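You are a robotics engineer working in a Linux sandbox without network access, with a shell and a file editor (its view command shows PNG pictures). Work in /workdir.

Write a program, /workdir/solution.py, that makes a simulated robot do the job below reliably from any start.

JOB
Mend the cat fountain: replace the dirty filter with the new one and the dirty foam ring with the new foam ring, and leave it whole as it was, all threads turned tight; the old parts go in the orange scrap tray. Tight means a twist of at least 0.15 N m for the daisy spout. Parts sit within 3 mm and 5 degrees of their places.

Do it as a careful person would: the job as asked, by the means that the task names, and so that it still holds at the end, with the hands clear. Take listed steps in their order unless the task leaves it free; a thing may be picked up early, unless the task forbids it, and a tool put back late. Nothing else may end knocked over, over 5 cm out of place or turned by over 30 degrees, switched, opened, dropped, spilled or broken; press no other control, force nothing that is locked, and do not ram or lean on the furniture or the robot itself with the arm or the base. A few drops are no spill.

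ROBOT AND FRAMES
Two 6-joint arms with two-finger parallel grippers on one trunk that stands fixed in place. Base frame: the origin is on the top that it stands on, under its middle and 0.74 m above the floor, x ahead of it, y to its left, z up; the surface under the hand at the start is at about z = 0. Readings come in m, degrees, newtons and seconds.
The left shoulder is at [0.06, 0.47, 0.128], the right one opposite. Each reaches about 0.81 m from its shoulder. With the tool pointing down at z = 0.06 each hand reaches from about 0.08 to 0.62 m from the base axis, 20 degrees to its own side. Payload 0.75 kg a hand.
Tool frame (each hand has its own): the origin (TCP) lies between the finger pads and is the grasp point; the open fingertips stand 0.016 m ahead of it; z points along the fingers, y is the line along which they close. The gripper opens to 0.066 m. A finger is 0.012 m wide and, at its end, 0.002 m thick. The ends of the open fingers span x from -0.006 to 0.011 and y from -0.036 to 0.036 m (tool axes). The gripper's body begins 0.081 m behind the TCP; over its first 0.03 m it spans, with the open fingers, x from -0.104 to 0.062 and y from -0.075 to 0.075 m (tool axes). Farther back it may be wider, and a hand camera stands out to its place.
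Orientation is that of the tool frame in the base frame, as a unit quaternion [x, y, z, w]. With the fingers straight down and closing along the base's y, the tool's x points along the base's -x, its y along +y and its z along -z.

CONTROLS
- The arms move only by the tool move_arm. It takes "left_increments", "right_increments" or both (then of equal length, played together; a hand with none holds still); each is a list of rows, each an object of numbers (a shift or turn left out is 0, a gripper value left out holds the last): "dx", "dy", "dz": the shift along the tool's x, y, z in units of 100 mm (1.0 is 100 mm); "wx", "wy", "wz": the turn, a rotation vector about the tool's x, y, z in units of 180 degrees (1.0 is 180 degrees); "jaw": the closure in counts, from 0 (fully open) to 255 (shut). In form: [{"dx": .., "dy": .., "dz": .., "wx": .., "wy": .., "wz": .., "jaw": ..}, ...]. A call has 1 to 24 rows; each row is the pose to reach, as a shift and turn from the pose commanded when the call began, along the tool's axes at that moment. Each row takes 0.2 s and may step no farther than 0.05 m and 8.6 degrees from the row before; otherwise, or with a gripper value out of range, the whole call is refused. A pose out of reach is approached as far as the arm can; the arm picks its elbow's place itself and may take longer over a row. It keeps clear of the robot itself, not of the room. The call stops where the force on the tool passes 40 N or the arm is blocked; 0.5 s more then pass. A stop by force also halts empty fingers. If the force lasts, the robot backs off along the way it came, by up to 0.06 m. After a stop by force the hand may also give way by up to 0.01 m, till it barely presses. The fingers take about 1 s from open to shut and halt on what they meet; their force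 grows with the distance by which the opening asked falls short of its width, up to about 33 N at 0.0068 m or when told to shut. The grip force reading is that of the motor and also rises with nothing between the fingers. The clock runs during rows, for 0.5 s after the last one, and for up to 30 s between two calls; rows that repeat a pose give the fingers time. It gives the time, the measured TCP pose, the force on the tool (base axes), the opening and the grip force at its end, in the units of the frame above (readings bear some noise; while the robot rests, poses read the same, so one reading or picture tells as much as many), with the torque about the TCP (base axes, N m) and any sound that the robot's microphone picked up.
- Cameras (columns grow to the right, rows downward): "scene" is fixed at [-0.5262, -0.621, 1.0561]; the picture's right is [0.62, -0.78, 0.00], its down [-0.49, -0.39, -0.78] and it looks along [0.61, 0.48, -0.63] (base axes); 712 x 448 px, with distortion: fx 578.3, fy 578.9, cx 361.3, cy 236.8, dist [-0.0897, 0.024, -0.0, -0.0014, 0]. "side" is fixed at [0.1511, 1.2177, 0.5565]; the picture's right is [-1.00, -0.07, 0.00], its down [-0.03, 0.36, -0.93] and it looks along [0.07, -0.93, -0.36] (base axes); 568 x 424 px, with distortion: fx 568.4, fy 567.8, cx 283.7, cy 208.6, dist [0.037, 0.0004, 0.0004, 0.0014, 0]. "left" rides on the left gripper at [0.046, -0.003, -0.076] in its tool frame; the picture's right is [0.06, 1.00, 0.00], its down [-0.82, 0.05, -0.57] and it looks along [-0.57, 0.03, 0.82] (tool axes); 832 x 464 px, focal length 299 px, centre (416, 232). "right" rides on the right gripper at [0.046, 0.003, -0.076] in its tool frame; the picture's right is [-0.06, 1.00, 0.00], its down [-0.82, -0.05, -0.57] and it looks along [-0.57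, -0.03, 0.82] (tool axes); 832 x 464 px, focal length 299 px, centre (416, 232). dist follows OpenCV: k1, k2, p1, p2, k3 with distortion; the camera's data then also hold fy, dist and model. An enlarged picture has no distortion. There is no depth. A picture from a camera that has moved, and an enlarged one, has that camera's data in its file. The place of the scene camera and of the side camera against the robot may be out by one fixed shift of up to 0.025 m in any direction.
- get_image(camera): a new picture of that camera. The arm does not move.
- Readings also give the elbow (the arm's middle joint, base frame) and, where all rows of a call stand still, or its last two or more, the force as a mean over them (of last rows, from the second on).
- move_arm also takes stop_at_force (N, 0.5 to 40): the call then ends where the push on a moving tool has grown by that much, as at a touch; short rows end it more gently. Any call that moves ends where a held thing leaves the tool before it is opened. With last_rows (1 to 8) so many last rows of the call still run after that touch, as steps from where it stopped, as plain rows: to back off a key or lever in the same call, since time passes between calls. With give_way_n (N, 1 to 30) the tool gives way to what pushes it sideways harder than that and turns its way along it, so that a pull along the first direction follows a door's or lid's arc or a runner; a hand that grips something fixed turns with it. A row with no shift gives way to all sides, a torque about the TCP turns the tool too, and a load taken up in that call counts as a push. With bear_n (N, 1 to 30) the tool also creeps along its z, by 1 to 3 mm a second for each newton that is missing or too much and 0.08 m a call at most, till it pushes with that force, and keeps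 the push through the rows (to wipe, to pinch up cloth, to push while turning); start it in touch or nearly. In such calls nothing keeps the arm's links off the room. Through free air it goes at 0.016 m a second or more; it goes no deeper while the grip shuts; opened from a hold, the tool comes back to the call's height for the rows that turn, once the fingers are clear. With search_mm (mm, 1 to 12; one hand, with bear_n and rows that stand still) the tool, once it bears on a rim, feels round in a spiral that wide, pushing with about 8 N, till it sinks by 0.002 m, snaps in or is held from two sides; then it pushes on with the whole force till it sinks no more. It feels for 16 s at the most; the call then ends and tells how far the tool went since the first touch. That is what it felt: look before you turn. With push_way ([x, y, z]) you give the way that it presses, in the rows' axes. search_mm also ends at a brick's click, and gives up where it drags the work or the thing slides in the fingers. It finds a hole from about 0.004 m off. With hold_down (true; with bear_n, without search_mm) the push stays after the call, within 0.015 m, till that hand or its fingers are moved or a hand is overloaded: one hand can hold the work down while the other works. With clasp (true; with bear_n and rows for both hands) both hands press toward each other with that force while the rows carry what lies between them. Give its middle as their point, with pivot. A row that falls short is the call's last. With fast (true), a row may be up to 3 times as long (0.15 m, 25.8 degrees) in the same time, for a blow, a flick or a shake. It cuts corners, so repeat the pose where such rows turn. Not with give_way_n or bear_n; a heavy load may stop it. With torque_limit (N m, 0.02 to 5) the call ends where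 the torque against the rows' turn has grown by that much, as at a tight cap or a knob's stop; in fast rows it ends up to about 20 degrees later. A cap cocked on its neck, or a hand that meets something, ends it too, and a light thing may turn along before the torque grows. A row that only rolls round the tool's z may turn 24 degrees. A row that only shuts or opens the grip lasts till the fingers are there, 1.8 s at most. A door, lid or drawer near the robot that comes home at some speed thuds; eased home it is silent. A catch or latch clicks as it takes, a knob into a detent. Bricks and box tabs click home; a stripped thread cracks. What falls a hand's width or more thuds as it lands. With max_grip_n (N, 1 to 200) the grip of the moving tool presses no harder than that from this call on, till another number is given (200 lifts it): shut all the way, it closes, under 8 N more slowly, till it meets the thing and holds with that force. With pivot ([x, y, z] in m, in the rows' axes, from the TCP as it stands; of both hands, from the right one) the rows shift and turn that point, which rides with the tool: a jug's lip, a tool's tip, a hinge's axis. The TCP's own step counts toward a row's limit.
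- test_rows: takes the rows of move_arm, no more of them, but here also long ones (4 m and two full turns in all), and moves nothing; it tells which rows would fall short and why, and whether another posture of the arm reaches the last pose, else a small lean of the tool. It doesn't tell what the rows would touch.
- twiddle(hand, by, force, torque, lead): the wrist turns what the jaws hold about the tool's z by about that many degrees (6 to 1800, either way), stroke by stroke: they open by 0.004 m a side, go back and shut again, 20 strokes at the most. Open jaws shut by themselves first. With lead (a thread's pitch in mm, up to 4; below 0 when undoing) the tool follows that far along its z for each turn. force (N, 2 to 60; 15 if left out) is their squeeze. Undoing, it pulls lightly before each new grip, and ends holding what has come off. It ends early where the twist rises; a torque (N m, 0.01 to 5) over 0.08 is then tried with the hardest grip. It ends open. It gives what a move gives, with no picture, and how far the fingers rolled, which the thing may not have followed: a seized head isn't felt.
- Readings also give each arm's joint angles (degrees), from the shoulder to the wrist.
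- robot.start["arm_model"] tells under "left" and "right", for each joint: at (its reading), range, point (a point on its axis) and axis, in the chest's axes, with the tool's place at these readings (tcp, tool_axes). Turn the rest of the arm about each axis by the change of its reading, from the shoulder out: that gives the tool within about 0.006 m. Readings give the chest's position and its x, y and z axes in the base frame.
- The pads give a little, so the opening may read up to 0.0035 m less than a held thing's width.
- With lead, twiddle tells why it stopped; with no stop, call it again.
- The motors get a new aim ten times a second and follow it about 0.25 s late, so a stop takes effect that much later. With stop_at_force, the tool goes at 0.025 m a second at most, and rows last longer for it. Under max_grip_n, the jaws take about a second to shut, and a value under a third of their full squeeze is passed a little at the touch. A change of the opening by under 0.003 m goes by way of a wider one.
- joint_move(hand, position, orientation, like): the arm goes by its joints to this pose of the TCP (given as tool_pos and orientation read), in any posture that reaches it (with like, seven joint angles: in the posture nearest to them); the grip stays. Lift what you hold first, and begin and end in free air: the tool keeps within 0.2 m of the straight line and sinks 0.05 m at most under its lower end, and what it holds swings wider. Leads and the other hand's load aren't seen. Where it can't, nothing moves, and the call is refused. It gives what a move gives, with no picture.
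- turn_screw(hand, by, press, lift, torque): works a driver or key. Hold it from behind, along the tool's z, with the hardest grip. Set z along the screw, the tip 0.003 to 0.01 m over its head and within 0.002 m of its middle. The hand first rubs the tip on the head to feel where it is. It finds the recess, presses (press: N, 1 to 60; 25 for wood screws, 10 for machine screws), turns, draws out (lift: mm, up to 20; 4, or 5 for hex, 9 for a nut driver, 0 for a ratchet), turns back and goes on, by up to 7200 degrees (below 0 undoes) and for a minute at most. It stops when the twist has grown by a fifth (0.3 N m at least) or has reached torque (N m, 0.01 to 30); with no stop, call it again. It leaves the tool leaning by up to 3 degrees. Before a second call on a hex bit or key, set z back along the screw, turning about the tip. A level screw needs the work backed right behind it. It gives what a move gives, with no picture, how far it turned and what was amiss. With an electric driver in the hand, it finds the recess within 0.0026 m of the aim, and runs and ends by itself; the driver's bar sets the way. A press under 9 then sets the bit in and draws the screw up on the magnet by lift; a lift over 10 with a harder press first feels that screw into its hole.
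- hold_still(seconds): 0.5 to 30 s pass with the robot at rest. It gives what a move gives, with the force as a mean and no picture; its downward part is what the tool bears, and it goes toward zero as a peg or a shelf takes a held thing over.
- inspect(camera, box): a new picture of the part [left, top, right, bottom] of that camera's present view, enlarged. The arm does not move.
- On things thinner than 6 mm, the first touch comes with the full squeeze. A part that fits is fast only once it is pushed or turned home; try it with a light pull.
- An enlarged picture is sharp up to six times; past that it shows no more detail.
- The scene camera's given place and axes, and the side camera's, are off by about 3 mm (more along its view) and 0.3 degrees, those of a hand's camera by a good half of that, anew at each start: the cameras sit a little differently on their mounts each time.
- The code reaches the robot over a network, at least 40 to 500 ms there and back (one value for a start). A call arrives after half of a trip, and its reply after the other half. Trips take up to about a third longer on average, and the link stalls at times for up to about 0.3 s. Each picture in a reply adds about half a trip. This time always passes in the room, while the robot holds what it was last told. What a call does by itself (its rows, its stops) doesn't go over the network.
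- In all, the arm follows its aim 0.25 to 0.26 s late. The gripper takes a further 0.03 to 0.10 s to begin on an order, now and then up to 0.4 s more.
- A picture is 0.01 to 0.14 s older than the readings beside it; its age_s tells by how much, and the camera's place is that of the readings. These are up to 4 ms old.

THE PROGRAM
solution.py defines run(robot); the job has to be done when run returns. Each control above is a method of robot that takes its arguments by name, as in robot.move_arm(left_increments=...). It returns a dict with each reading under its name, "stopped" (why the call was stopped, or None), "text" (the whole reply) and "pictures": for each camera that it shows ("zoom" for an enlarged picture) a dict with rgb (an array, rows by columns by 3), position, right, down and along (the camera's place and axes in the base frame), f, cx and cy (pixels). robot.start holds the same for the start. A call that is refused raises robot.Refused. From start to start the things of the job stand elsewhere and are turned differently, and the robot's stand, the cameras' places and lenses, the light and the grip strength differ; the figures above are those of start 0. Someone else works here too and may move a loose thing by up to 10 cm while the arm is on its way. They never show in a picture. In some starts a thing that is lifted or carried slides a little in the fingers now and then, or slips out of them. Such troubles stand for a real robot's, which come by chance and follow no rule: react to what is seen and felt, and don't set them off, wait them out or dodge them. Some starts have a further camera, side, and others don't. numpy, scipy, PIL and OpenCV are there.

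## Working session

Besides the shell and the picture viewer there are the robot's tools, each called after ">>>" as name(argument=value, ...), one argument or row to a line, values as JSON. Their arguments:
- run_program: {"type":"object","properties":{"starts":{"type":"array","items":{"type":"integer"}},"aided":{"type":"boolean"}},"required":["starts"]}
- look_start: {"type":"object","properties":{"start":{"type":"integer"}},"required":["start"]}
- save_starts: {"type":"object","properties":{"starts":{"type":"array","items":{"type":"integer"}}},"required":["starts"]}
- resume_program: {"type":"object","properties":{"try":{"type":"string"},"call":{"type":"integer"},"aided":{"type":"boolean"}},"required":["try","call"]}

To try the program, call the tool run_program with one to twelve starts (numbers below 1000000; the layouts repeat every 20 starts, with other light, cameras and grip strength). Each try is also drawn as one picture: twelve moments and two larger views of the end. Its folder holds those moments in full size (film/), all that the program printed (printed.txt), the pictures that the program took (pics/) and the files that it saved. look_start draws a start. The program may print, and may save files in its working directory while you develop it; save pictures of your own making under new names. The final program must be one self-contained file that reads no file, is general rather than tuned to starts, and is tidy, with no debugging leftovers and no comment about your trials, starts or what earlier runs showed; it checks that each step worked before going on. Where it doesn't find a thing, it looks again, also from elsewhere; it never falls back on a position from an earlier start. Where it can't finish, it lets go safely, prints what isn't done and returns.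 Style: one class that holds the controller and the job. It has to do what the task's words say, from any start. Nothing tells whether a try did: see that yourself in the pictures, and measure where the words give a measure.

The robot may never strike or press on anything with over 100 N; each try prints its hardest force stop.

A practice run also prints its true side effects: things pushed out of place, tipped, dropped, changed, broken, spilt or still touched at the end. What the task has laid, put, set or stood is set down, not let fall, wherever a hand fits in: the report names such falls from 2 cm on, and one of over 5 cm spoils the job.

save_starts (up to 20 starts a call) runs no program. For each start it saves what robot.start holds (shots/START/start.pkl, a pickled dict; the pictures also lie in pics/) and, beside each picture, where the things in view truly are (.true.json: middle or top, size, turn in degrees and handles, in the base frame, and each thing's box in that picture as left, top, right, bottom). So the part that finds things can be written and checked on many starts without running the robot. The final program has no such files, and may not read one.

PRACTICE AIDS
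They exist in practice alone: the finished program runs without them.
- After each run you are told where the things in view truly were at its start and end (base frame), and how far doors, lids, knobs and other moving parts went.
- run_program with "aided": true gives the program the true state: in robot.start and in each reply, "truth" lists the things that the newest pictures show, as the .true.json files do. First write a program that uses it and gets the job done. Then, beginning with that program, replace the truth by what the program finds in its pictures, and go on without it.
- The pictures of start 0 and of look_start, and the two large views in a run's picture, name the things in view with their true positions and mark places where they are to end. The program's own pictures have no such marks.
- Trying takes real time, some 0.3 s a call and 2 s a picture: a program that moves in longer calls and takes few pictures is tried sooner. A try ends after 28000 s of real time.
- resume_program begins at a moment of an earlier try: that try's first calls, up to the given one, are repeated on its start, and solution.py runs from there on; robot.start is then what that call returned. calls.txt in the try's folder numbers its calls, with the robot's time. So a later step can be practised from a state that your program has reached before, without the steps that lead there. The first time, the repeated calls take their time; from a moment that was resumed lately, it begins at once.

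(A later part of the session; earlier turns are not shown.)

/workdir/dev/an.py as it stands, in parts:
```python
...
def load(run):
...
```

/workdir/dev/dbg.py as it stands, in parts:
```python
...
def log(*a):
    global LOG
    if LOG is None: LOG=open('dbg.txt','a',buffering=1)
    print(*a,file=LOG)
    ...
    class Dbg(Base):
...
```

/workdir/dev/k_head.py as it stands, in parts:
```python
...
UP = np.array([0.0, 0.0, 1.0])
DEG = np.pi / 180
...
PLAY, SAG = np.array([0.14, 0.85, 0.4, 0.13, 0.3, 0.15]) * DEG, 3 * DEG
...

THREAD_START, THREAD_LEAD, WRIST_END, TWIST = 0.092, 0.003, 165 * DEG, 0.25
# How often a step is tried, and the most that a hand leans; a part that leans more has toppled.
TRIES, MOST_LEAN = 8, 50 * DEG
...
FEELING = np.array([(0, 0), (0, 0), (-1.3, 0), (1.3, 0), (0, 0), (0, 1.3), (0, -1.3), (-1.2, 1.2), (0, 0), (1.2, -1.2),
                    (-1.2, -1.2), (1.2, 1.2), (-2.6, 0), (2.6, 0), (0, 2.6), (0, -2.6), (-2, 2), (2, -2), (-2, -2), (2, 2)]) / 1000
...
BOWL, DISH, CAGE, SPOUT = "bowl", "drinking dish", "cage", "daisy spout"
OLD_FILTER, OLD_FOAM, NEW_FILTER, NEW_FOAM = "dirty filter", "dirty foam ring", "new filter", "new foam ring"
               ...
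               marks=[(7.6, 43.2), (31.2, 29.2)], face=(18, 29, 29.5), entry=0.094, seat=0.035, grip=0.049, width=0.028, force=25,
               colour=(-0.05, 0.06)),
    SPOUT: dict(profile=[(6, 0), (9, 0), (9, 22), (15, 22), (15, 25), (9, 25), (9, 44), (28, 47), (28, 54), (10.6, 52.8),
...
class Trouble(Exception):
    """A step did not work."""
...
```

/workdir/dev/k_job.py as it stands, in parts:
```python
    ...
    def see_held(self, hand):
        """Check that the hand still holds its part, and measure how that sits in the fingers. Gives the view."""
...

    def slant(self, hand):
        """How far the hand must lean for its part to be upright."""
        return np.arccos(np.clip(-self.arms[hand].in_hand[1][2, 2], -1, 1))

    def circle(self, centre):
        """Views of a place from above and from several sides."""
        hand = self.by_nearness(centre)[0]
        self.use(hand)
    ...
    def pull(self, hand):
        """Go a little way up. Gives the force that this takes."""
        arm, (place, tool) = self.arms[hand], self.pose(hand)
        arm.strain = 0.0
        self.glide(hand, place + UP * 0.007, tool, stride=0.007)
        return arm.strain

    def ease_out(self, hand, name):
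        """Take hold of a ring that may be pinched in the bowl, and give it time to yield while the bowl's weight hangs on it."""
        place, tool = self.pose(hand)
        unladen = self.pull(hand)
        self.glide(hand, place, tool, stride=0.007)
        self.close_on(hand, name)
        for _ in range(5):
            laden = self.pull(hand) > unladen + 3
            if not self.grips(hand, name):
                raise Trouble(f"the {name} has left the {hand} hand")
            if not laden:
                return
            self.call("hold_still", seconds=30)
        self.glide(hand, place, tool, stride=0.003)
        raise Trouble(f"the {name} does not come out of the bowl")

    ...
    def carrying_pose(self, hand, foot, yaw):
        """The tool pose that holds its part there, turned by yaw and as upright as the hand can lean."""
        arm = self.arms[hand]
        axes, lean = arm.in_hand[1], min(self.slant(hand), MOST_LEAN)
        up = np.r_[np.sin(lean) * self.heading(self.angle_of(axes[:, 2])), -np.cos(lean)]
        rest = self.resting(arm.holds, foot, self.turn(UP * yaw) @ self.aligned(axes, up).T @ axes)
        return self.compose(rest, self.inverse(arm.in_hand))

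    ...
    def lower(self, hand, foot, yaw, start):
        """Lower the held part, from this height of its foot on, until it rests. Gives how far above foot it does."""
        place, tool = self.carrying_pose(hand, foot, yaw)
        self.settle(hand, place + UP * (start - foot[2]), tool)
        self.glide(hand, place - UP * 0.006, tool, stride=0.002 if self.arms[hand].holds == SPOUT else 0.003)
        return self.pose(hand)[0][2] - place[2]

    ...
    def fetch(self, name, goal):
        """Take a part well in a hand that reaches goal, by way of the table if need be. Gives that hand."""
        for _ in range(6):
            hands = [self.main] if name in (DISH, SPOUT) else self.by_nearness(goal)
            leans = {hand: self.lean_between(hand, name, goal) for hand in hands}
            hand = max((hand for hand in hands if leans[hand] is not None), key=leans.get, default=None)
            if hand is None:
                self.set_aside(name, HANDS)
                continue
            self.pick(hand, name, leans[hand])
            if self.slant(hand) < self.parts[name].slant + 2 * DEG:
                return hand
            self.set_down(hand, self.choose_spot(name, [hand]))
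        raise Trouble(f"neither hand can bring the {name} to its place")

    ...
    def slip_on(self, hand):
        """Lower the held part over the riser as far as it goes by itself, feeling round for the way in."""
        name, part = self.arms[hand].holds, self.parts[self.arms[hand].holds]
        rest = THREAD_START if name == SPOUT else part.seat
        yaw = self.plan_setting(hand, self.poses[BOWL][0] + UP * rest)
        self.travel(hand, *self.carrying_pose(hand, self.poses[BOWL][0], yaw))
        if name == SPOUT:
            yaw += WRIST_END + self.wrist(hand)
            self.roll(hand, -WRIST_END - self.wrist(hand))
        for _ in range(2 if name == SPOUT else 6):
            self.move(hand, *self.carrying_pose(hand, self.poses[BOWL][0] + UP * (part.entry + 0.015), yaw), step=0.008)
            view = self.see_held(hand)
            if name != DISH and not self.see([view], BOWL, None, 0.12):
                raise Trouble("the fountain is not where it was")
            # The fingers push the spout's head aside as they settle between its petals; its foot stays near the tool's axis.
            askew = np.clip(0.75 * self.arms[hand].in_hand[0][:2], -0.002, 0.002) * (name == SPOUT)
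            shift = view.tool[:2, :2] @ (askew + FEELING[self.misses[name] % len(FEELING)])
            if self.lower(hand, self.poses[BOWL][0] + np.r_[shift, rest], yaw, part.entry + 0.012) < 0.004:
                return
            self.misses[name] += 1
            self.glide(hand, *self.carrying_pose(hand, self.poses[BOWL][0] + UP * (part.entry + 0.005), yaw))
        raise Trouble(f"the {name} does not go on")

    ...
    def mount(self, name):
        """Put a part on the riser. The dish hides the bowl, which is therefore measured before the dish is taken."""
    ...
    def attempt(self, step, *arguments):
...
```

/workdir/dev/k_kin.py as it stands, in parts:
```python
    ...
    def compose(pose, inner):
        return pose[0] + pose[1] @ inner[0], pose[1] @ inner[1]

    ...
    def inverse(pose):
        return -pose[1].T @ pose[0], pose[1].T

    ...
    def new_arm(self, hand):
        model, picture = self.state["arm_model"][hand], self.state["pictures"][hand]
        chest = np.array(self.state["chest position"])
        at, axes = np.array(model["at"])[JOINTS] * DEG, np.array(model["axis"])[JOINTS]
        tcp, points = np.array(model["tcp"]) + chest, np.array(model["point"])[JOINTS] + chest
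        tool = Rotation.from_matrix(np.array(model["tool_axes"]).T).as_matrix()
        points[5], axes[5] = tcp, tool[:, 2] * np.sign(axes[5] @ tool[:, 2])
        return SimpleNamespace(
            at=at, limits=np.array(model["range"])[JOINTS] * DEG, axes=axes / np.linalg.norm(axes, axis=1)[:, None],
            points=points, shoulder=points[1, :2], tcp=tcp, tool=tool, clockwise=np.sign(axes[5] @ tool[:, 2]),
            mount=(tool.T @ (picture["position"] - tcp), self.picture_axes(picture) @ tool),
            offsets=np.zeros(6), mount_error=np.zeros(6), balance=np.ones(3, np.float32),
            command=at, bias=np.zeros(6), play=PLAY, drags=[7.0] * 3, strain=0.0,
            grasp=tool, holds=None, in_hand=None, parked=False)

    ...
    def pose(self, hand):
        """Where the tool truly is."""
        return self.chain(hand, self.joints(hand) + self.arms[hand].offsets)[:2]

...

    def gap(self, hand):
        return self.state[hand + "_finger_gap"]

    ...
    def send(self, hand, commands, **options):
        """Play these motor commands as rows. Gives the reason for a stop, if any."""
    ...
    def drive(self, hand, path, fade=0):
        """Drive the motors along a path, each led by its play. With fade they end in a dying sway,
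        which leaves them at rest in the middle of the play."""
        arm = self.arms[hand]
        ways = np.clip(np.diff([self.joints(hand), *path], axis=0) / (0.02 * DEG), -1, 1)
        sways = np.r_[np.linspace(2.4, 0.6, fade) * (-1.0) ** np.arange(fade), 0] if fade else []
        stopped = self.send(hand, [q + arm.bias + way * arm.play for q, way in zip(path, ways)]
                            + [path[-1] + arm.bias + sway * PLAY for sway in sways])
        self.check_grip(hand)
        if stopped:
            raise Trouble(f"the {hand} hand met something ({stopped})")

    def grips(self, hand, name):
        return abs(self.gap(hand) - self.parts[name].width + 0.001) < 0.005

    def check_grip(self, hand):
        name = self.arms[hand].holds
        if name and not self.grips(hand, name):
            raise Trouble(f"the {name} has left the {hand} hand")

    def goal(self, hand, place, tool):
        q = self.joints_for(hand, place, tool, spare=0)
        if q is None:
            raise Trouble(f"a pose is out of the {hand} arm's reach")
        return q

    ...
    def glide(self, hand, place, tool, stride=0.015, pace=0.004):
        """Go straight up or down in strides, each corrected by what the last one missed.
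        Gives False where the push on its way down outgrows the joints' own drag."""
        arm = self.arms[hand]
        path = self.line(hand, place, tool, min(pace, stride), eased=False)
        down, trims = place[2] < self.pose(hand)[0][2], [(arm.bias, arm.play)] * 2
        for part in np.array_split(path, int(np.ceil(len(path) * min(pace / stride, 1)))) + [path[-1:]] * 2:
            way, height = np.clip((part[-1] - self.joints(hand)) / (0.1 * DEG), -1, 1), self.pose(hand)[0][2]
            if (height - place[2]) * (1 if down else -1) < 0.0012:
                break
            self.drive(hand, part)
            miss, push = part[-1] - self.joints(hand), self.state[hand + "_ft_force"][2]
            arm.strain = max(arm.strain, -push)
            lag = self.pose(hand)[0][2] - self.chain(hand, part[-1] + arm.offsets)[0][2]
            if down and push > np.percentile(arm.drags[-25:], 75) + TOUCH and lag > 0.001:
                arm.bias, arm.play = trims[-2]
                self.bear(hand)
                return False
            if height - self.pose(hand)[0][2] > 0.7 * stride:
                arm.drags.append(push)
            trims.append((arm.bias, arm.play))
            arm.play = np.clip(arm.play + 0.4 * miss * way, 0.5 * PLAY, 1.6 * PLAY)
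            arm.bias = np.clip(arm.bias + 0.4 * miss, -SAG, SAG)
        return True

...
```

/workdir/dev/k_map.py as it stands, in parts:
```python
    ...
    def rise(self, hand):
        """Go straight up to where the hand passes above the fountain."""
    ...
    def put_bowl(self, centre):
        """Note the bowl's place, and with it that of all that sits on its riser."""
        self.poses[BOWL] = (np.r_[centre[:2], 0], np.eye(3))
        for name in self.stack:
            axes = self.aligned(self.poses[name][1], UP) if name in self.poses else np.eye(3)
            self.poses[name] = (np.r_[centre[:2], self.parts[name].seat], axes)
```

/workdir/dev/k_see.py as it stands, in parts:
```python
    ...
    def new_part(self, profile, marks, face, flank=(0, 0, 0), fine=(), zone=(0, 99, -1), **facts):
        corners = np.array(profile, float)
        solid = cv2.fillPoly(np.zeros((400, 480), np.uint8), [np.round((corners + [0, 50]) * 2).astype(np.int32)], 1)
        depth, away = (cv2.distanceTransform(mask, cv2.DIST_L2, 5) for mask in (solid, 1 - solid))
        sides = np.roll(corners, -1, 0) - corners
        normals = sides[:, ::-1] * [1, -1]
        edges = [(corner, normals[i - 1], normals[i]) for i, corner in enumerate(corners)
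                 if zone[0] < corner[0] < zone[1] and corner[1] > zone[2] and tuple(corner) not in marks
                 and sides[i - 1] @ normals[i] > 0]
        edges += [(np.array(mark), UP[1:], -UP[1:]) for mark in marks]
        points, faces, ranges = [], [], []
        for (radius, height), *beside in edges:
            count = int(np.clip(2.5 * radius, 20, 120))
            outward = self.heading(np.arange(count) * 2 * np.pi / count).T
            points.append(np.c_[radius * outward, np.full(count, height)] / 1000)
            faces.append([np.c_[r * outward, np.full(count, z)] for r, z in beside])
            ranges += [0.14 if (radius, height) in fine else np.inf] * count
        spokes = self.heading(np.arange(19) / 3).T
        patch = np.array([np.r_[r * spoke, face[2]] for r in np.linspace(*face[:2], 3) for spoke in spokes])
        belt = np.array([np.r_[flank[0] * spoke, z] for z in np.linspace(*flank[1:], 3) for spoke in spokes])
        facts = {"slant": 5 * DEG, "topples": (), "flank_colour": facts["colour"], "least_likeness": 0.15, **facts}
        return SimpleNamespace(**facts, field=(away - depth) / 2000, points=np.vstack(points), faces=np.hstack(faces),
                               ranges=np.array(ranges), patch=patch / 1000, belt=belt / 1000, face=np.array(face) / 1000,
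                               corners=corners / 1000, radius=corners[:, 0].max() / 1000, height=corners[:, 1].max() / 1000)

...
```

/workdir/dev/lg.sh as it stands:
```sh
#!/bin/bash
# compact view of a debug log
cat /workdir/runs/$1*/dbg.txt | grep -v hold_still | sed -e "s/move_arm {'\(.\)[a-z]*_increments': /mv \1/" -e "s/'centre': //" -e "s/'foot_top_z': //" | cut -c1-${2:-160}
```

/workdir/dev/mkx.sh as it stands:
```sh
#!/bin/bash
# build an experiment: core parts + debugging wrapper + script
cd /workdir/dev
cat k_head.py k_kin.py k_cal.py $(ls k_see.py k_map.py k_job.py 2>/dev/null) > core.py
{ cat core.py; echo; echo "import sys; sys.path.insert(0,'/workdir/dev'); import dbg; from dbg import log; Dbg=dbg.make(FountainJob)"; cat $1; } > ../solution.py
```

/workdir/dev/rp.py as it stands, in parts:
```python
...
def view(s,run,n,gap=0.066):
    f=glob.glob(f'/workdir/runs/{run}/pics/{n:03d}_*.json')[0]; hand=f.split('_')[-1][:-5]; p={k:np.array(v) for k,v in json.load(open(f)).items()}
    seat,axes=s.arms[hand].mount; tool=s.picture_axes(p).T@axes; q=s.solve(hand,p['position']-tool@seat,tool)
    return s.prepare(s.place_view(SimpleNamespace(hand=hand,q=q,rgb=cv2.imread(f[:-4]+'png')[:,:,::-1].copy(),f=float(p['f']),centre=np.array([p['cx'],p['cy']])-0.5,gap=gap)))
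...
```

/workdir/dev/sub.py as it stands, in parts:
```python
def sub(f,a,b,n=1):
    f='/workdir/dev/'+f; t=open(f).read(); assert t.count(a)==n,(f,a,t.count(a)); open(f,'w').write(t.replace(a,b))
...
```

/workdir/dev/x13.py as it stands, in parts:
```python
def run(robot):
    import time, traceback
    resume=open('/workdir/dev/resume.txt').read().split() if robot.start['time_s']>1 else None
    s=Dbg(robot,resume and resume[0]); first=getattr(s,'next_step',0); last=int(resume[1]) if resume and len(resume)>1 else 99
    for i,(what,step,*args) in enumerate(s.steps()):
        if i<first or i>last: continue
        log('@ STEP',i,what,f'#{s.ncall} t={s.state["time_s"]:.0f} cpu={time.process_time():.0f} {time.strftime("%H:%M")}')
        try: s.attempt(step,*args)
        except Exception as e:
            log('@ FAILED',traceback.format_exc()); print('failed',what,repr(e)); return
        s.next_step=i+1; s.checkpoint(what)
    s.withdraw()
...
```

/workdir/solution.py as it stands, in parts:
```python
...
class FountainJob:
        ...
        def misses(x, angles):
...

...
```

```bash
cd /workdir && cat > dev/t42.py <<'E'
import pickle,numpy as np,re,glob,sys,collections
np.set_printoptions(precision=1,suppress=True,linewidth=200)
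res=collections.defaultdict(list)
for d in sorted(glob.glob('runs/04[456]*_start*')):
    try: f=open(f'{d}/dyn.pkl','rb')
    except: continue
    D={}
    try:
        while 1: x=pickle.load(f); D[x[0]]=x
    except EOFError: pass
    name=None; seq=[]
    for l in open(f'{d}/dbg.txt'):
        m=re.match(r'@ STEP \d+ (.*) #',l)
        if m: name=m[1]
        if l.startswith('> '): fn=l.split()[1]
        m=re.match(r'#(\d+) t=.* p \[(.*?)\]',l)
        if m:
            n=int(m[1])
            if n in D and D[n][9]==1: seq.append((float(m[2].split()[2]),*D[n][7]))
            else: seq=[]
        if 'LOWER' in l and len(seq)>5:
            a=np.array(seq[:-1])
            if fn=='set_down': res['free (set_down)'].append(np.linalg.norm(np.median(a[-4:-1,1:3],0)))
            else:
                res[name+' first4'].append(np.linalg.norm(np.median(a[:4,1:3],0)))
                if 'cage' in name: res['cage free'].append(np.linalg.norm(np.median(a[6:9,1:3],0)))
                res[name+' end'].append(np.linalg.norm(np.median(a[-4:-1,1:3],0)))
for k,v in res.items(): print(f'{k:35s}',len(v),np.percentile(v,[25,50,75,90,97]))
E
python dev/t42.py
```

```text
free (set_down)                     158 [1.2 1.9 3.2 4.5 8.9]
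put on the new foam ring first4     29 [1.2 1.9 2.7 4.  4.6]
put on the new foam ring end        29 [2.7 3.9 5.1 6.  6.9]
put on the new filter first4        24 [ 0.9  1.9  2.2  3.3 11.1]
put on the new filter end           24 [ 2.   3.5  4.9  6.3 12.3]
put on the cage first4              51 [0.7 1.2 1.7 2.8 3.2]
cage free                           51 [0.9 1.4 1.8 2.5 3.2]
put on the cage end                 51 [0.7 2.8 4.7 5.9 6.8]
put on the drinking dish first4     24 [1.  1.6 2.1 2.8 4.9]
put on the drinking dish end        24 [1.2 1.8 2.5 3.3 4.2]
put on the daisy spout first4       26 [ 1.4  2.4  4.1  5.9 21.1]
put on the daisy spout end          26 [ 1.8  2.7  5.1 10.9 16.9]
```

```bash
cd /workdir && for f in head kin cal see map job; do cp dev/k_$f.py dev/v7_$f.py; done; cat > dev/p12.py <<'E'
from sub import sub
sub('k_kin.py','''            command=at, bias=np.zeros(6), play=PLAY, drags=[7.0] * 3, strain=0.0,''',
'''            command=at, bias=np.zeros(6), play=PLAY, drags=[7.0] * 3, forces=np.zeros((0, 3)),''')
sub('k_kin.py','''    def gap(self, hand):''','''    def to_body(self, hand, place):
        """The level way from a place to the trunk or to the arm's own foot, whichever is nearer."""
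        return np.r_[min(-place[:2], self.arms[hand].shoulder - place[:2], key=np.linalg.norm), 0]

    def gap(self, hand):''')
sub('k_kin.py','''                            + [path[-1] + arm.bias + sway * PLAY for sway in sways])
        self.check_grip(hand)
        if stopped:
            raise Trouble(f"the {hand} hand met something ({stopped})")
''','''                            + [path[-1] + arm.bias + sway * PLAY for sway in sways])
        if stopped and "robot's body" in self.state["text"]:
            self.back_away(hand)
        self.check_grip(hand)
        if stopped:
            raise Trouble(f"the {hand} hand met something ({stopped})")

    def back_away(self, hand):
        """Take a small step away from the robot's body, close to which the arm does not move any other way."""
        place, tool = self.pose(hand)
        way = self.to_body(hand, place)
        self.send(hand, [self.goal(hand, place + 0.006 * UP - 0.015 * way / np.linalg.norm(way), tool) + self.arms[hand].bias])
''')
sub('k_kin.py','''        down, trims = place[2] < self.pose(hand)[0][2], [(arm.bias, arm.play)] * 2
''','''        down, trims, arm.forces = place[2] < self.pose(hand)[0][2], [(arm.bias, arm.play)] * 2, np.zeros((2, 3))
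''')
sub('k_kin.py','''            arm.strain = max(arm.strain, -push)
''','''            arm.forces = np.vstack([arm.forces, self.state[hand + "_ft_force"]])
''')
sub('k_kin.py','''        """Go straight up or down in strides, each corrected by what the last one missed.
''','''        """Go straight up or down in strides, each corrected by what the last one missed, and keep the forces felt.
''')
sub('k_job.py','''        arm, (place, tool) = self.arms[hand], self.pose(hand)
        arm.strain = 0.0
        self.glide(hand, place + UP * 0.007, tool, stride=0.007)
        return arm.strain
''','''        place, tool = self.pose(hand)
        self.glide(hand, place + UP * 0.007, tool, stride=0.007)
        return -self.arms[hand].forces[:, 2].min()
''')
sub('k_map.py','''        arm = self.arms[hand]
        to_body = min(-place[:2], arm.shoulder - place[:2], key=np.linalg.norm)
''','''        arm, to_body = self.arms[hand], self.to_body(hand, place)
''')
sub('k_see.py','''        facts = {"slant": 5 * DEG, "topples": (), "flank_colour"''','''        facts = {"slant": 5 * DEG, "bore": 0.0, "topples": (), "flank_colour"''')
sub('k_head.py','''               colour=(-0.05, 0.06)),''','''               bore=0.0275, colour=(-0.05, 0.06)),''')
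sub('k_head.py','''THREAD_START, THREAD_LEAD, WRIST_END, TWIST = 0.092, 0.003, 165 * DEG, 0.25
''','''# The heights of the riser's tip and of its thread's start, the thread's pitch, the wrist's stroke and the twist that is tight.
RISER_TIP, THREAD_START, THREAD_LEAD, WRIST_END, TWIST = 0.094, 0.092, 0.003, 165 * DEG, 0.25
''')
sub('k_job.py','''    def slant(self, hand):
        """How far the hand must lean for its part to be upright."""
        return np.arccos(np.clip(-self.arms[hand].in_hand[1][2, 2], -1, 1))
''','''    def slant(self, hand):
        """How far the hand must lean for its part to be upright."""
        return np.arccos(np.clip(-self.arms[hand].in_hand[1][2, 2], -1, 1))

    def holds_well(self, hand):
        return self.slant(hand) < self.parts[self.arms[hand].holds].slant + 2 * DEG
''')
sub('k_job.py','''            if self.slant(hand) < self.parts[name].slant + 2 * DEG:
''','''            if self.holds_well(hand):
''')
sub('k_job.py','''        """Lower the held part over the riser as far as it goes by itself, feeling round for the way in."""
        name, part = self.arms[hand].holds, self.parts[self.arms[hand].holds]
        rest = THREAD_START if name == SPOUT else part.seat
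''','''        """Lower the held part over the riser as far as it goes by itself. Where it stops on the tip, feel round for the
        way in; where it catches farther down, aim more to the side that the riser pushed it to."""
        arm, name = self.arms[hand], self.arms[hand].holds
        part, pushed = self.parts[name], np.zeros(2)
        rest = THREAD_START if name == SPOUT else part.seat
''')
sub('k_job.py','''        for _ in range(2 if name == SPOUT else 6):
''','''        for tries in range(2 if name == SPOUT else 6):
''')
sub('k_job.py','''            view = self.see_held(hand)
            if name != DISH''','''            view = self.see_held(hand)
            if tries and not self.holds_well(hand):
                raise Trouble(f"the {name} has turned in the fingers")
            if name != DISH''')
sub('k_job.py','''            askew = np.clip(0.75 * self.arms[hand].in_hand[0][:2], -0.002, 0.002) * (name == SPOUT)
            shift = view.tool[:2, :2] @ (askew + FEELING[self.misses[name] % len(FEELING)])
            if self.lower(hand, self.poses[BOWL][0] + np.r_[shift, rest], yaw, part.entry + 0.012) < 0.004:
                return
            self.misses[name] += 1
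''','''            askew = np.clip(0.75 * arm.in_hand[0][:2], -0.002, 0.002) * (name == SPOUT)
            shift = pushed + view.tool[:2, :2] @ (askew + FEELING[self.misses[name] % len(FEELING)])
            short = self.lower(hand, self.poses[BOWL][0] + np.r_[shift, rest], yaw, part.entry + 0.012)
            if short < 0.004:
                return
            if rest + short + part.bore < RISER_TIP - 0.004:
                pushed += np.clip(0.0003 * np.median(arm.forces[-4:-1, :2], 0), -0.001, 0.001)
            else:
                self.misses[name] += 1
''')
E
(cd dev && python p12.py) && cat > dev/x14.py <<'E'
def run(robot):
    import time, traceback, pickle
    R='/workdir/runs/046_start428/'
    s=Dbg(robot,R+'ck413.pkl'); s.ncall=672; f=open(R+'dyn.pkl','rb')
    while True:
        d=pickle.load(f); a=s.arms[d[1]]; a.command,a.bias,a.play=d[3],d[5],d[6]
        if d[0]==672: break
    s.arms['right'].parked=True; s.arms['left'].parked=False
    s.put_bowl(np.array([0.2223,0.1246])); s.poses[NEW_FOAM]=(np.array([0.0293,0.0618,0]),np.eye(3))
    a.holds=NEW_FOAM; a.in_hand=s.compose(s.inverse(s.pose('left')),s.poses[NEW_FOAM])
    first=[1]
    def step():
        if first: first.pop(); s.rise('left'); raise Trouble('free')
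        s.mount(NEW_FOAM)
    try: s.attempt(step); s.attempt(s.mount,NEW_FILTER)
    except Exception as e: log('@ FAILED',traceback.format_exc()); print('failed',repr(e))
E
dev/mkx.sh x14.py; python -c "import ast;ast.parse(open('solution.py').read())"; sed -n '670,674p' runs/046_start428/calls.txt | cut -c1-150; grep -n strain dev/k_*.py dev/dbg.py | grep -v _v | head
```

```text
670 1177.1 s move_arm
671 1178.2 s move_arm
672 1180.2 s move_arm
673 1181.3 s move_arm
674 1182.4 s move_arm
```

>>> resume_program(
  try="046_start428",
  call=672,
  aided=true,
)

```text
start 428: the program crashed; ended at 1180 s after 0 calls; force stops 0; side effects: fount foam is still touched; picture: runs/047_start428/film.png
truly, at the start (base frame, m): cat fountain middle [0.186, 0.092, 0.047], turned -65.0 degrees; new foam ring middle [0.097, 0.083, 0.017], turned -102.0 degrees; new filter middle [0.092, 0.184, 0.007], turned -88.0 degrees; drinking dish middle [0.186, 0.092, 0.084], turned -65.0 degrees; daisy spout middle [0.186, 0.092, 0.111], turned -65.0 degrees; orange scrap tray top [0.31, -0.116, 0.004], turned -178.0 degrees; watering can middle [0.59, -0.56, 0.106], turned -90.0 degrees; leaflet middle [0.573, -0.157, 0.133], turned -93.0 degrees; small scrubbing brush middle [0.579, 0.403, 0.042], turned -75.0 degrees; orange scrap tray middle [0.31, -0.116, 0.013], turned -178.0 degrees
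truly, at the end (base frame, m): cat fountain middle [0.225, 0.128, 0.047], turned -63.0 degrees; new foam ring middle [0.034, 0.061, 0.009], turned -92.0 degrees; new filter middle [0.092, 0.184, 0.007], turned -88.0 degrees; filter cage middle [0.365, 0.066, 0.022], turned -63.0 degrees; drinking dish middle [0.261, 0.323, 0.02], turned -63.0 degrees; daisy spout middle [0.423, 0.155, 0.03], turned -166.0 degrees; dirty filter middle [0.277, -0.115, 0.011], turned -2.0 degrees; dirty foam ring middle [0.345, -0.116, 0.013], turned -142.0 degrees; orange scrap tray top [0.31, -0.116, 0.004], turned -178.0 degrees; orange scrap tray middle [0.31, -0.116, 0.013], turned -178.0 degrees; watering can middle [0.59, -0.56, 0.106], turned -90.0 degrees
Traceback (most recent call last):
  File "solution.py", line 1824, in run
    d=pickle.load(f); a=s.arms[d[1]]; a.command,a.bias,a.play=d[3],d[5],d[6]
EOFError: Ran out of input
```

```bash
cd /workdir && sed -i 's/d\[0\]==672/d[0]==671/' dev/x14.py && dev/mkx.sh x14.py
```

```text
(no output)
```

>>> resume_program(
  try="046_start428",
  call=672,
  aided=true,
)

```text
start 428: the program ran to its end; ended at 1383 s after 147 calls; force stops 0; side effects: none; picture: runs/048_start428/film.png
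truly, at the start (base frame, m): cat fountain middle [0.186, 0.092, 0.047], turned -65.0 degrees; new foam ring middle [0.097, 0.083, 0.017], turned -102.0 degrees; new filter middle [0.092, 0.184, 0.007], turned -88.0 degrees; drinking dish middle [0.186, 0.092, 0.084], turned -65.0 degrees; daisy spout middle [0.186, 0.092, 0.111], turned -65.0 degrees; orange scrap tray top [0.31, -0.116, 0.004], turned -178.0 degrees; watering can middle [0.59, -0.56, 0.106], turned -90.0 degrees; leaflet middle [0.573, -0.157, 0.133], turned -93.0 degrees; small scrubbing brush middle [0.579, 0.403, 0.042], turned -75.0 degrees; orange scrap tray middle [0.31, -0.116, 0.013], turned -178.0 degrees
truly, at the end (base frame, m): cat fountain middle [0.226, 0.129, 0.047], turned -63.0 degrees; new foam ring middle [0.227, 0.129, 0.039], turned 118.0 degrees; new filter middle [0.227, 0.129, 0.055], turned -148.0 degrees; filter cage middle [0.365, 0.066, 0.022], turned -63.0 degrees; drinking dish middle [0.261, 0.323, 0.02], turned -63.0 degrees; daisy spout middle [0.423, 0.155, 0.03], turned -166.0 degrees; dirty filter middle [0.277, -0.115, 0.011], turned -2.0 degrees; dirty foam ring middle [0.345, -0.116, 0.013], turned -142.0 degrees; orange scrap tray top [0.31, -0.116, 0.004], turned -178.0 degrees; orange scrap tray middle [0.31, -0.116, 0.013], turned -178.0 degrees; watering can middle [0.59, -0.56, 0.106], turned -90.0 degrees; leaflet middle [0.573, -0.157, 0.133], turned -93.0 degrees
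Trying again: the left hand met something (the end of its reach).
```

```bash
cd /workdir && dev/lg.sh 048_start428 130 | head -12; dev/mkx.sh x13.py
```

```text
#673 t=1181 mv l8} p [29.8 61.4 21.3] tilt [-3.4 -9.7] yaw 71 F [0.9, 5.8, -0.8] Mz 0.07 gap 49.4 13.3 {'left hand out of reach, a
#674 t=1182 mv l1} p [32.4 69.1 29.1] tilt [ -3.8 -10.3] yaw 71 F [-1.4, -12.0, -3.6] Mz 0.02 gap 49.4 12.8 
@ RETRY
> set_down left t=1182
  easiest left new foam ring [409. 250.  21.] yaw -39 z [-0.14  0.11 -0.98] crowd 0.00
#675 t=1185 mv l8} p [ 30.1  69.5 144. ] tilt [ -4.7 -11.4] yaw 71 F [1.2, -0.1, -6.6] Mz 0.04 gap 49.4 13.2 
#676 t=1188 mv l13} p [261.1 177.2 142.3] tilt [-16.   -7.7] yaw 3 F [-8.7, 8.4, -3.7] Mz 0.15 gap 49.4 13.2 
#677 t=1191 mv l9} p [407.  244.4 134.6] tilt [-9.1  4.8] yaw -39 F [-13.3, 6.1, -2.5] Mz 0.06 gap 49.4 12.9 
#679 look left
  fit new foam ring 1 5 ('sup 0.84 n 119 like 0.94', [409.3, 242.5, 112.7], '2.9')
  ~ held new foam ring [409.3 242.5 112.7] lean 2.9 err [ 0.3 -6.5 -0.3] true tilt 177 yaw 158.0
  in_hand [-6.4 -0.4 21.8] [11.9  0.1]
```

>>> run_program(
  starts=[449,469,489,429,488,443,446,447,450,451,454,459],
  aided=true,
)

```text
start 449: the program ran to its end; ended at 1056 s after 826 calls; force stops 0; side effects: none; picture: runs/049_start449/film.png
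truly, at the start (base frame, m): cat fountain middle [0.147, 0.183, 0.047], turned -67.0 degrees; drinking dish middle [0.147, 0.183, 0.084], turned -67.0 degrees; daisy spout middle [0.147, 0.183, 0.111], turned -67.0 degrees; orange scrap tray top [0.196, -0.126, 0.004], turned -156.0 degrees; watering can middle [0.49, -0.51, 0.106], turned -90.0 degrees; small scrubbing brush middle [0.479, 0.453, 0.042], turned -75.0 degrees; orange scrap tray middle [0.196, -0.126, 0.013], turned -156.0 degrees
truly, at the end (base frame, m): cat fountain middle [0.152, 0.185, 0.047], turned -67.0 degrees; drinking dish middle [0.152, 0.185, 0.084], turned -66.0 degrees; daisy spout middle [0.152, 0.185, 0.111], turned 151.0 degrees; dirty filter middle [0.224, -0.112, 0.011], turned -26.0 degrees; dirty foam ring middle [0.163, -0.138, 0.013], turned -96.0 degrees; orange scrap tray top [0.196, -0.127, 0.004], turned -156.0 degrees; watering can middle [0.49, -0.51, 0.106], turned -90.0 degrees; small scrubbing brush middle [0.479, 0.453, 0.042], turned -75.0 degrees; orange scrap tray middle [0.196, -0.127, 0.013], turned -156.0 degrees

start 469: the program ran to its end; ended at 1410 s after 936 calls; force stops 0; side effects: none; picture: runs/049_start469/film.png
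truly, at the start (base frame, m): cat fountain middle [0.147, 0.183, 0.047], turned -67.0 degrees; drinking dish middle [0.147, 0.183, 0.084], turned -67.0 degrees; daisy spout middle [0.147, 0.183, 0.111], turned -67.0 degrees; orange scrap tray top [0.196, -0.126, 0.004], turned -156.0 degrees; watering can middle [0.49, -0.51, 0.106], turned -90.0 degrees; small scrubbing brush middle [0.479, 0.453, 0.042], turned -75.0 degrees; orange scrap tray middle [0.196, -0.126, 0.013], turned -156.0 degrees
truly, at the end (base frame, m): cat fountain middle [0.151, 0.174, 0.047], turned -72.0 degrees; drinking dish middle [0.151, 0.174, 0.084], turned -71.0 degrees; daisy spout middle [0.151, 0.174, 0.111], turned 74.0 degrees; dirty filter middle [0.225, -0.112, 0.011], turned -14.0 degrees; dirty foam ring middle [0.162, -0.138, 0.013], turned -108.0 degrees; orange scrap tray top [0.196, -0.126, 0.004], turned -156.0 degrees; watering can middle [0.49, -0.51, 0.106], turned -90.0 degrees; small scrubbing brush middle [0.479, 0.453, 0.042], turned -75.0 degrees; orange scrap tray middle [0.196, -0.126, 0.013], turned -156.0 degrees

start 489: the program ran to its end; ended at 1072 s after 809 calls; force stops 0; side effects: none; picture: runs/049_start489/film.png
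truly, at the start (base frame, m): cat fountain middle [0.147, 0.183, 0.047], turned -67.0 degrees; drinking dish middle [0.147, 0.183, 0.084], turned -67.0 degrees; daisy spout middle [0.147, 0.183, 0.111], turned -67.0 degrees; orange scrap tray top [0.196, -0.126, 0.004], turned -156.0 degrees; watering can middle [0.49, -0.51, 0.106], turned -90.0 degrees; small scrubbing brush middle [0.479, 0.453, 0.042], turned -75.0 degrees; leaflet middle [0.451, -0.025, 0.133], turned -98.0 degrees; orange scrap tray middle [0.196, -0.126, 0.013], turned -156.0 degrees
truly, at the end (base frame, m): cat fountain middle [0.149, 0.181, 0.047], turned -71.0 degrees; drinking dish middle [0.149, 0.18, 0.084], turned -70.0 degrees; daisy spout middle [0.149, 0.181, 0.111], turned 161.0 degrees; dirty filter middle [0.226, -0.111, 0.011], turned -57.0 degrees; dirty foam ring middle [0.163, -0.14, 0.013], turned -98.0 degrees; orange scrap tray top [0.196, -0.126, 0.004], turned -156.0 degrees; watering can middle [0.49, -0.51, 0.106], turned -90.0 degrees; small scrubbing brush middle [0.479, 0.453, 0.042], turned -75.0 degrees; orange scrap tray middle [0.196, -0.126, 0.013], turned -156.0 degrees

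start 429: the program ran to its end; ended at 1521 s after 1045 calls; force stops 0; side effects: none; picture: runs/049_start429/film.png
truly, at the start (base frame, m): cat fountain middle [0.147, 0.183, 0.047], turned -67.0 degrees; drinking dish middle [0.147, 0.183, 0.084], turned -67.0 degrees; daisy spout middle [0.147, 0.183, 0.111], turned -67.0 degrees; orange scrap tray top [0.196, -0.126, 0.004], turned -156.0 degrees; watering can middle [0.49, -0.51, 0.106], turned -90.0 degrees; small scrubbing brush middle [0.479, 0.453, 0.042], turned -75.0 degrees; orange scrap tray middle [0.196, -0.126, 0.013], turned -156.0 degrees
truly, at the end (base frame, m): cat fountain middle [0.15, 0.179, 0.047], turned -67.0 degrees; drinking dish middle [0.15, 0.178, 0.084], turned -68.0 degrees; daisy spout middle [0.15, 0.179, 0.111], turned 149.0 degrees; dirty filter middle [0.223, -0.111, 0.011], turned -16.0 degrees; dirty foam ring middle [0.163, -0.139, 0.013], turned -97.0 degrees; orange scrap tray top [0.196, -0.126, 0.004], turned -156.0 degrees; watering can middle [0.49, -0.51, 0.106], turned -90.0 degrees; small scrubbing brush middle [0.479, 0.453, 0.042], turned -75.0 degrees; orange scrap tray middle [0.196, -0.126, 0.013], turned -156.0 degrees
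Trying again: the cage does not go on.

start 488: the program ran to its end; ended at 1484 s after 1111 calls; force stops 0; side effects: none; picture: runs/049_start488/film.png
truly, at the start (base frame, m): cat fountain middle [0.186, 0.092, 0.047], turned -65.0 degrees; new foam ring middle [0.097, 0.083, 0.017], turned -101.0 degrees; new filter middle [0.092, 0.184, 0.007], turned -88.0 degrees; drinking dish middle [0.186, 0.092, 0.084], turned -65.0 degrees; daisy spout middle [0.186, 0.092, 0.111], turned -65.0 degrees; orange scrap tray top [0.31, -0.116, 0.004], turned -178.0 degrees; watering can middle [0.59, -0.56, 0.106], turned -90.0 degrees; leaflet middle [0.573, -0.157, 0.133], turned -93.0 degrees; orange scrap tray middle [0.31, -0.116, 0.013], turned -178.0 degrees; small scrubbing brush middle [0.579, 0.403, 0.042], turned -75.0 degrees
truly, at the end (base frame, m): cat fountain middle [0.197, 0.075, 0.047], turned -50.0 degrees; new foam ring middle [0.197, 0.075, 0.039], turned -121.0 degrees; new filter middle [0.197, 0.075, 0.055], turned -143.0 degrees; drinking dish middle [0.197, 0.075, 0.084], turned -57.0 degrees; daisy spout middle [0.197, 0.075, 0.111], turned 166.0 degrees; dirty filter middle [0.279, -0.114, 0.011], turned -132.0 degrees; dirty foam ring middle [0.345, -0.113, 0.013], turned -132.0 degrees; orange scrap tray top [0.311, -0.114, 0.004], turned -178.0 degrees; watering can middle [0.59, -0.56, 0.106], turned -90.0 degrees; small scrubbing brush middle [0.579, 0.403, 0.042], turned -75.0 degrees; orange scrap tray middle [0.311, -0.114, 0.013], turned -178.0 degrees
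Trying again: the left hand met something (stopped in row 1 (left hand): the held thing left the tool; the commanded pose is now the measured one).

start 443: the program ran to its end; ended at 1215 s after 740 calls; force stops 0; side effects: none; picture: runs/049_start443/film.png
truly, at the start (base frame, m): cat fountain middle [0.238, 0.094, 0.047], turned -87.0 degrees; new foam ring middle [0.075, 0.19, 0.009], turned -86.0 degrees; new filter middle [0.068, 0.29, 0.007], turned -86.0 degrees; drinking dish middle [0.238, 0.094, 0.084], turned -87.0 degrees; daisy spout middle [0.238, 0.094, 0.111], turned -87.0 degrees; orange scrap tray top [0.21, -0.26, 0.004], turned -90.0 degrees; leaflet middle [0.54, 0.017, 0.133], turned -102.0 degrees; orange scrap tray middle [0.21, -0.26, 0.013], turned -90.0 degrees
truly, at the end (base frame, m): cat fountain middle [0.237, 0.096, 0.047], turned -89.0 degrees; new foam ring middle [0.236, 0.096, 0.039], turned -97.0 degrees; new filter middle [0.236, 0.096, 0.055], turned -67.0 degrees; drinking dish middle [0.236, 0.096, 0.084], turned -88.0 degrees; daisy spout middle [0.237, 0.096, 0.111], turned 118.0 degrees; dirty filter middle [0.211, -0.227, 0.011], turned -68.0 degrees; dirty foam ring middle [0.212, -0.295, 0.013], turned 152.0 degrees; orange scrap tray top [0.21, -0.26, 0.004], turned -90.0 degrees; orange scrap tray middle [0.21, -0.26, 0.013], turned -90.0 degrees; watering can middle [0.59, -0.46, 0.106], turned -90.0 degrees; small scrubbing brush middle [0.579, 0.503, 0.042], turned -75.0 degrees

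start 446: the program ran to its end; ended at 1311 s after 841 calls; force stops 0; side effects: none; picture: runs/049_start446/film.png
truly, at the start (base frame, m): cat fountain middle [0.195, 0.025, 0.047], turned -37.0 degrees; new foam ring middle [0.126, 0.18, 0.009], turned -112.0 degrees; new filter middle [0.156, 0.236, 0.007], turned -89.0 degrees; drinking dish middle [0.195, 0.025, 0.084], turned -37.0 degrees; daisy spout middle [0.195, 0.025, 0.111], turned -37.0 degrees; orange scrap tray top [0.21, -0.26, 0.004], turned -90.0 degrees; leaflet middle [0.486, -0.015, 0.133], turned -77.0 degrees; orange scrap tray middle [0.21, -0.26, 0.013], turned -90.0 degrees
truly, at the end (base frame, m): cat fountain middle [0.18, 0.035, 0.047], turned -41.0 degrees; new foam ring middle [0.18, 0.035, 0.039], turned -152.0 degrees; new filter middle [0.18, 0.035, 0.055], turned -62.0 degrees; drinking dish middle [0.18, 0.036, 0.084], turned -40.0 degrees; daisy spout middle [0.18, 0.035, 0.111], turned 172.0 degrees; dirty filter middle [0.215, -0.226, 0.011], turned 14.0 degrees; dirty foam ring middle [0.213, -0.292, 0.013], turned -16.0 degrees; orange scrap tray top [0.211, -0.259, 0.004], turned -90.0 degrees; orange scrap tray middle [0.211, -0.259, 0.013], turned -90.0 degrees; watering can middle [0.59, -0.46, 0.106], turned -90.0 degrees; small scrubbing brush middle [0.579, 0.503, 0.042], turned -75.0 degrees
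Trying again: the new foam ring is no longer under the hand.

start 447: the program ran to its end; ended at 1035 s after 797 calls; force stops 0; side effects: none; picture: runs/049_start447/film.png
truly, at the start (base frame, m): cat fountain middle [0.198, 0.106, 0.047], turned -129.0 degrees; new foam ring middle [0.233, 0.244, 0.009], turned -89.0 degrees; new filter middle [0.231, 0.344, 0.007], turned -89.0 degrees; drinking dish middle [0.198, 0.106, 0.084], turned -129.0 degrees; daisy spout middle [0.198, 0.106, 0.111], turned -129.0 degrees; orange scrap tray top [0.21, -0.21, 0.004], turned -90.0 degrees; watering can middle [0.59, -0.41, 0.106], turned -90.0 degrees; orange scrap tray middle [0.21, -0.21, 0.013], turned -90.0 degrees; small scrubbing brush middle [0.579, 0.553, 0.042], turned -75.0 degrees; leaflet middle [0.466, 0.162, 0.133], turned -86.0 degrees
truly, at the end (base frame, m): cat fountain middle [0.197, 0.115, 0.047], turned -126.0 degrees; new foam ring middle [0.197, 0.115, 0.039], turned 130.0 degrees; new filter middle [0.197, 0.115, 0.055], turned -50.0 degrees; drinking dish middle [0.198, 0.115, 0.084], turned -125.0 degrees; daisy spout middle [0.197, 0.115, 0.111], turned 91.0 degrees; dirty filter middle [0.218, -0.177, 0.011], turned -155.0 degrees; dirty foam ring middle [0.218, -0.245, 0.013], turned -114.0 degrees; orange scrap tray top [0.214, -0.212, 0.004], turned -90.0 degrees; watering can middle [0.59, -0.41, 0.106], turned -90.0 degrees; orange scrap tray middle [0.214, -0.212, 0.013], turned -90.0 degrees; small scrubbing brush middle [0.579, 0.553, 0.042], turned -75.0 degrees; leaflet middle [0.466, 0.162, 0.133], turned -86.0 degrees

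start 450: the program ran to its end; ended at 1680 s after 855 calls; force stops 0; side effects: none; picture: runs/049_start450/film.png
truly, at the start (base frame, m): cat fountain middle [0.328, -0.033, 0.047], turned -101.0 degrees; new foam ring middle [0.192, 0.166, 0.009], turned -98.0 degrees; new filter middle [0.205, 0.265, 0.007], turned -98.0 degrees; drinking dish middle [0.328, -0.033, 0.084], turned -101.0 degrees; daisy spout middle [0.328, -0.033, 0.111], turned -101.0 degrees; orange scrap tray top [0.26, -0.26, 0.004], turned -90.0 degrees; orange scrap tray middle [0.26, -0.26, 0.013], turned -90.0 degrees; leaflet middle [0.593, 0.085, 0.133], turned -93.0 degrees; watering can middle [0.64, -0.46, 0.106], turned -90.0 degrees
truly, at the end (base frame, m): cat fountain middle [0.321, -0.039, 0.047], turned -99.0 degrees; new foam ring middle [0.322, -0.039, 0.039], turned -76.0 degrees; new filter middle [0.205, 0.265, 0.007], turned -98.0 degrees; filter cage middle [0.393, -0.376, 0.022], turned -100.0 degrees; drinking dish middle [0.08, -0.15, 0.02], turned -100.0 degrees; daisy spout middle [0.42, -0.278, 0.03], turned 105.0 degrees; dirty filter middle [0.26, -0.224, 0.011], turned -69.0 degrees; dirty foam ring middle [0.258, -0.292, 0.013], turned -70.0 degrees; orange scrap tray top [0.26, -0.26, 0.004], turned -90.0 degrees; leaflet middle [0.595, 0.123, 0.133], turned -93.0 degrees; orange scrap tray middle [0.26, -0.26, 0.013], turned -90.0 degrees; small scrubbing brush middle [0.629, 0.503, 0.042], turned -75.0 degrees; watering can middle [0.64, -0.46, 0.106], turned -90.0 degrees
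Trying again: the new filter is no longer under the hand.
Trying again: the new filter is no longer under the hand.
Trying again: the new filter is no longer under the hand.
Trying again: the new filter is no longer under the hand.
Trying again: the new filter is no longer under the hand.
Trying again: the new filter is no longer under the hand.
Trying again: the new filter is no longer under the hand.
failed put on the new filter Trouble('the new filter is no longer under the hand')

start 451: the program ran to its end; ended at 1043 s after 770 calls; force stops 0; side effects: none; picture: runs/049_start451/film.png
truly, at the start (base frame, m): cat fountain middle [0.252, 0.061, 0.047], turned -104.0 degrees; new foam ring middle [0.103, 0.21, 0.009], turned -71.0 degrees; new filter middle [0.171, 0.244, 0.007], turned -86.0 degrees; drinking dish middle [0.252, 0.061, 0.084], turned -104.0 degrees; daisy spout middle [0.252, 0.061, 0.111], turned -104.0 degrees; orange scrap tray top [0.16, -0.26, 0.004], turned -90.0 degrees; leaflet middle [0.507, -0.021, 0.133], turned -83.0 degrees; orange scrap tray middle [0.16, -0.26, 0.013], turned -90.0 degrees; small scrubbing brush middle [0.529, 0.503, 0.042], turned -75.0 degrees
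truly, at the end (base frame, m): cat fountain middle [0.245, 0.065, 0.047], turned -108.0 degrees; new foam ring middle [0.244, 0.065, 0.039], turned -106.0 degrees; new filter middle [0.244, 0.065, 0.055], turned -58.0 degrees; drinking dish middle [0.245, 0.065, 0.084], turned -108.0 degrees; daisy spout middle [0.245, 0.065, 0.111], turned 104.0 degrees; dirty filter middle [0.169, -0.225, 0.011], turned -84.0 degrees; dirty foam ring middle [0.167, -0.295, 0.013], turned -83.0 degrees; orange scrap tray top [0.166, -0.259, 0.004], turned -90.0 degrees; watering can middle [0.54, -0.46, 0.106], turned -90.0 degrees; orange scrap tray middle [0.166, -0.259, 0.013], turned -90.0 degrees; small scrubbing brush middle [0.529, 0.503, 0.042], turned -75.0 degrees

start 454: the program ran to its end; ended at 1336 s after 839 calls; force stops 0; side effects: none; picture: runs/049_start454/film.png
truly, at the start (base frame, m): cat fountain middle [0.416, 0.06, 0.047], turned -107.0 degrees; new foam ring middle [0.287, 0.198, 0.009], turned -91.0 degrees; new filter middle [0.288, 0.298, 0.007], turned -91.0 degrees; drinking dish middle [0.416, 0.06, 0.084], turned -107.0 degrees; daisy spout middle [0.416, 0.06, 0.111], turned -107.0 degrees; orange scrap tray top [0.31, -0.26, 0.004], turned -90.0 degrees; orange scrap tray middle [0.31, -0.26, 0.013], turned -90.0 degrees; leaflet middle [0.653, 0.101, 0.133], turned -90.0 degrees
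truly, at the end (base frame, m): cat fountain middle [0.407, 0.071, 0.047], turned -126.0 degrees; new foam ring middle [0.406, 0.071, 0.039], turned -81.0 degrees; new filter middle [0.406, 0.071, 0.055], turned -129.0 degrees; drinking dish middle [0.406, 0.07, 0.084], turned -121.0 degrees; daisy spout middle [0.407, 0.071, 0.111], turned 85.0 degrees; dirty filter middle [0.311, -0.226, 0.011], turned 113.0 degrees; dirty foam ring middle [0.309, -0.295, 0.013], turned -107.0 degrees; orange scrap tray top [0.306, -0.263, 0.004], turned -90.0 degrees; orange scrap tray middle [0.306, -0.263, 0.013], turned -90.0 degrees

start 459: the program ran to its end; ended at 1151 s after 805 calls; force stops 0; side effects: none; picture: runs/049_start459/film.png
truly, at the start (base frame, m): cat fountain middle [0.197, -0.046, 0.047], turned -110.0 degrees; new foam ring middle [0.298, 0.17, 0.009], turned -101.0 degrees; new filter middle [0.318, 0.268, 0.007], turned -101.0 degrees; drinking dish middle [0.197, -0.046, 0.084], turned -110.0 degrees; daisy spout middle [0.197, -0.046, 0.111], turned -110.0 degrees; orange scrap tray top [0.26, -0.31, 0.004], turned -90.0 degrees; leaflet middle [0.525, 0.069, 0.133], turned -78.0 degrees; orange scrap tray middle [0.26, -0.31, 0.013], turned -90.0 degrees
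truly, at the end (base frame, m): cat fountain middle [0.198, -0.051, 0.047], turned -105.0 degrees; new filter middle [0.198, -0.051, 0.055], turned -1.0 degrees; filter cage middle [0.198, -0.051, 0.057], turned -103.0 degrees; drinking dish middle [0.198, -0.051, 0.084], turned -105.0 degrees; daisy spout middle [0.198, -0.051, 0.111], turned 110.0 degrees; dirty filter middle [0.261, -0.275, 0.011], turned -83.0 degrees; dirty foam ring middle [0.264, -0.342, 0.013], turned -82.0 degrees; orange scrap tray top [0.26, -0.31, 0.004], turned -90.0 degrees; orange scrap tray middle [0.26, -0.31, 0.013], turned -90.0 degrees; watering can middle [0.64, -0.51, 0.106], turned -90.0 degrees; small scrubbing brush middle [0.629, 0.453, 0.042], turned -75.0 degrees
```

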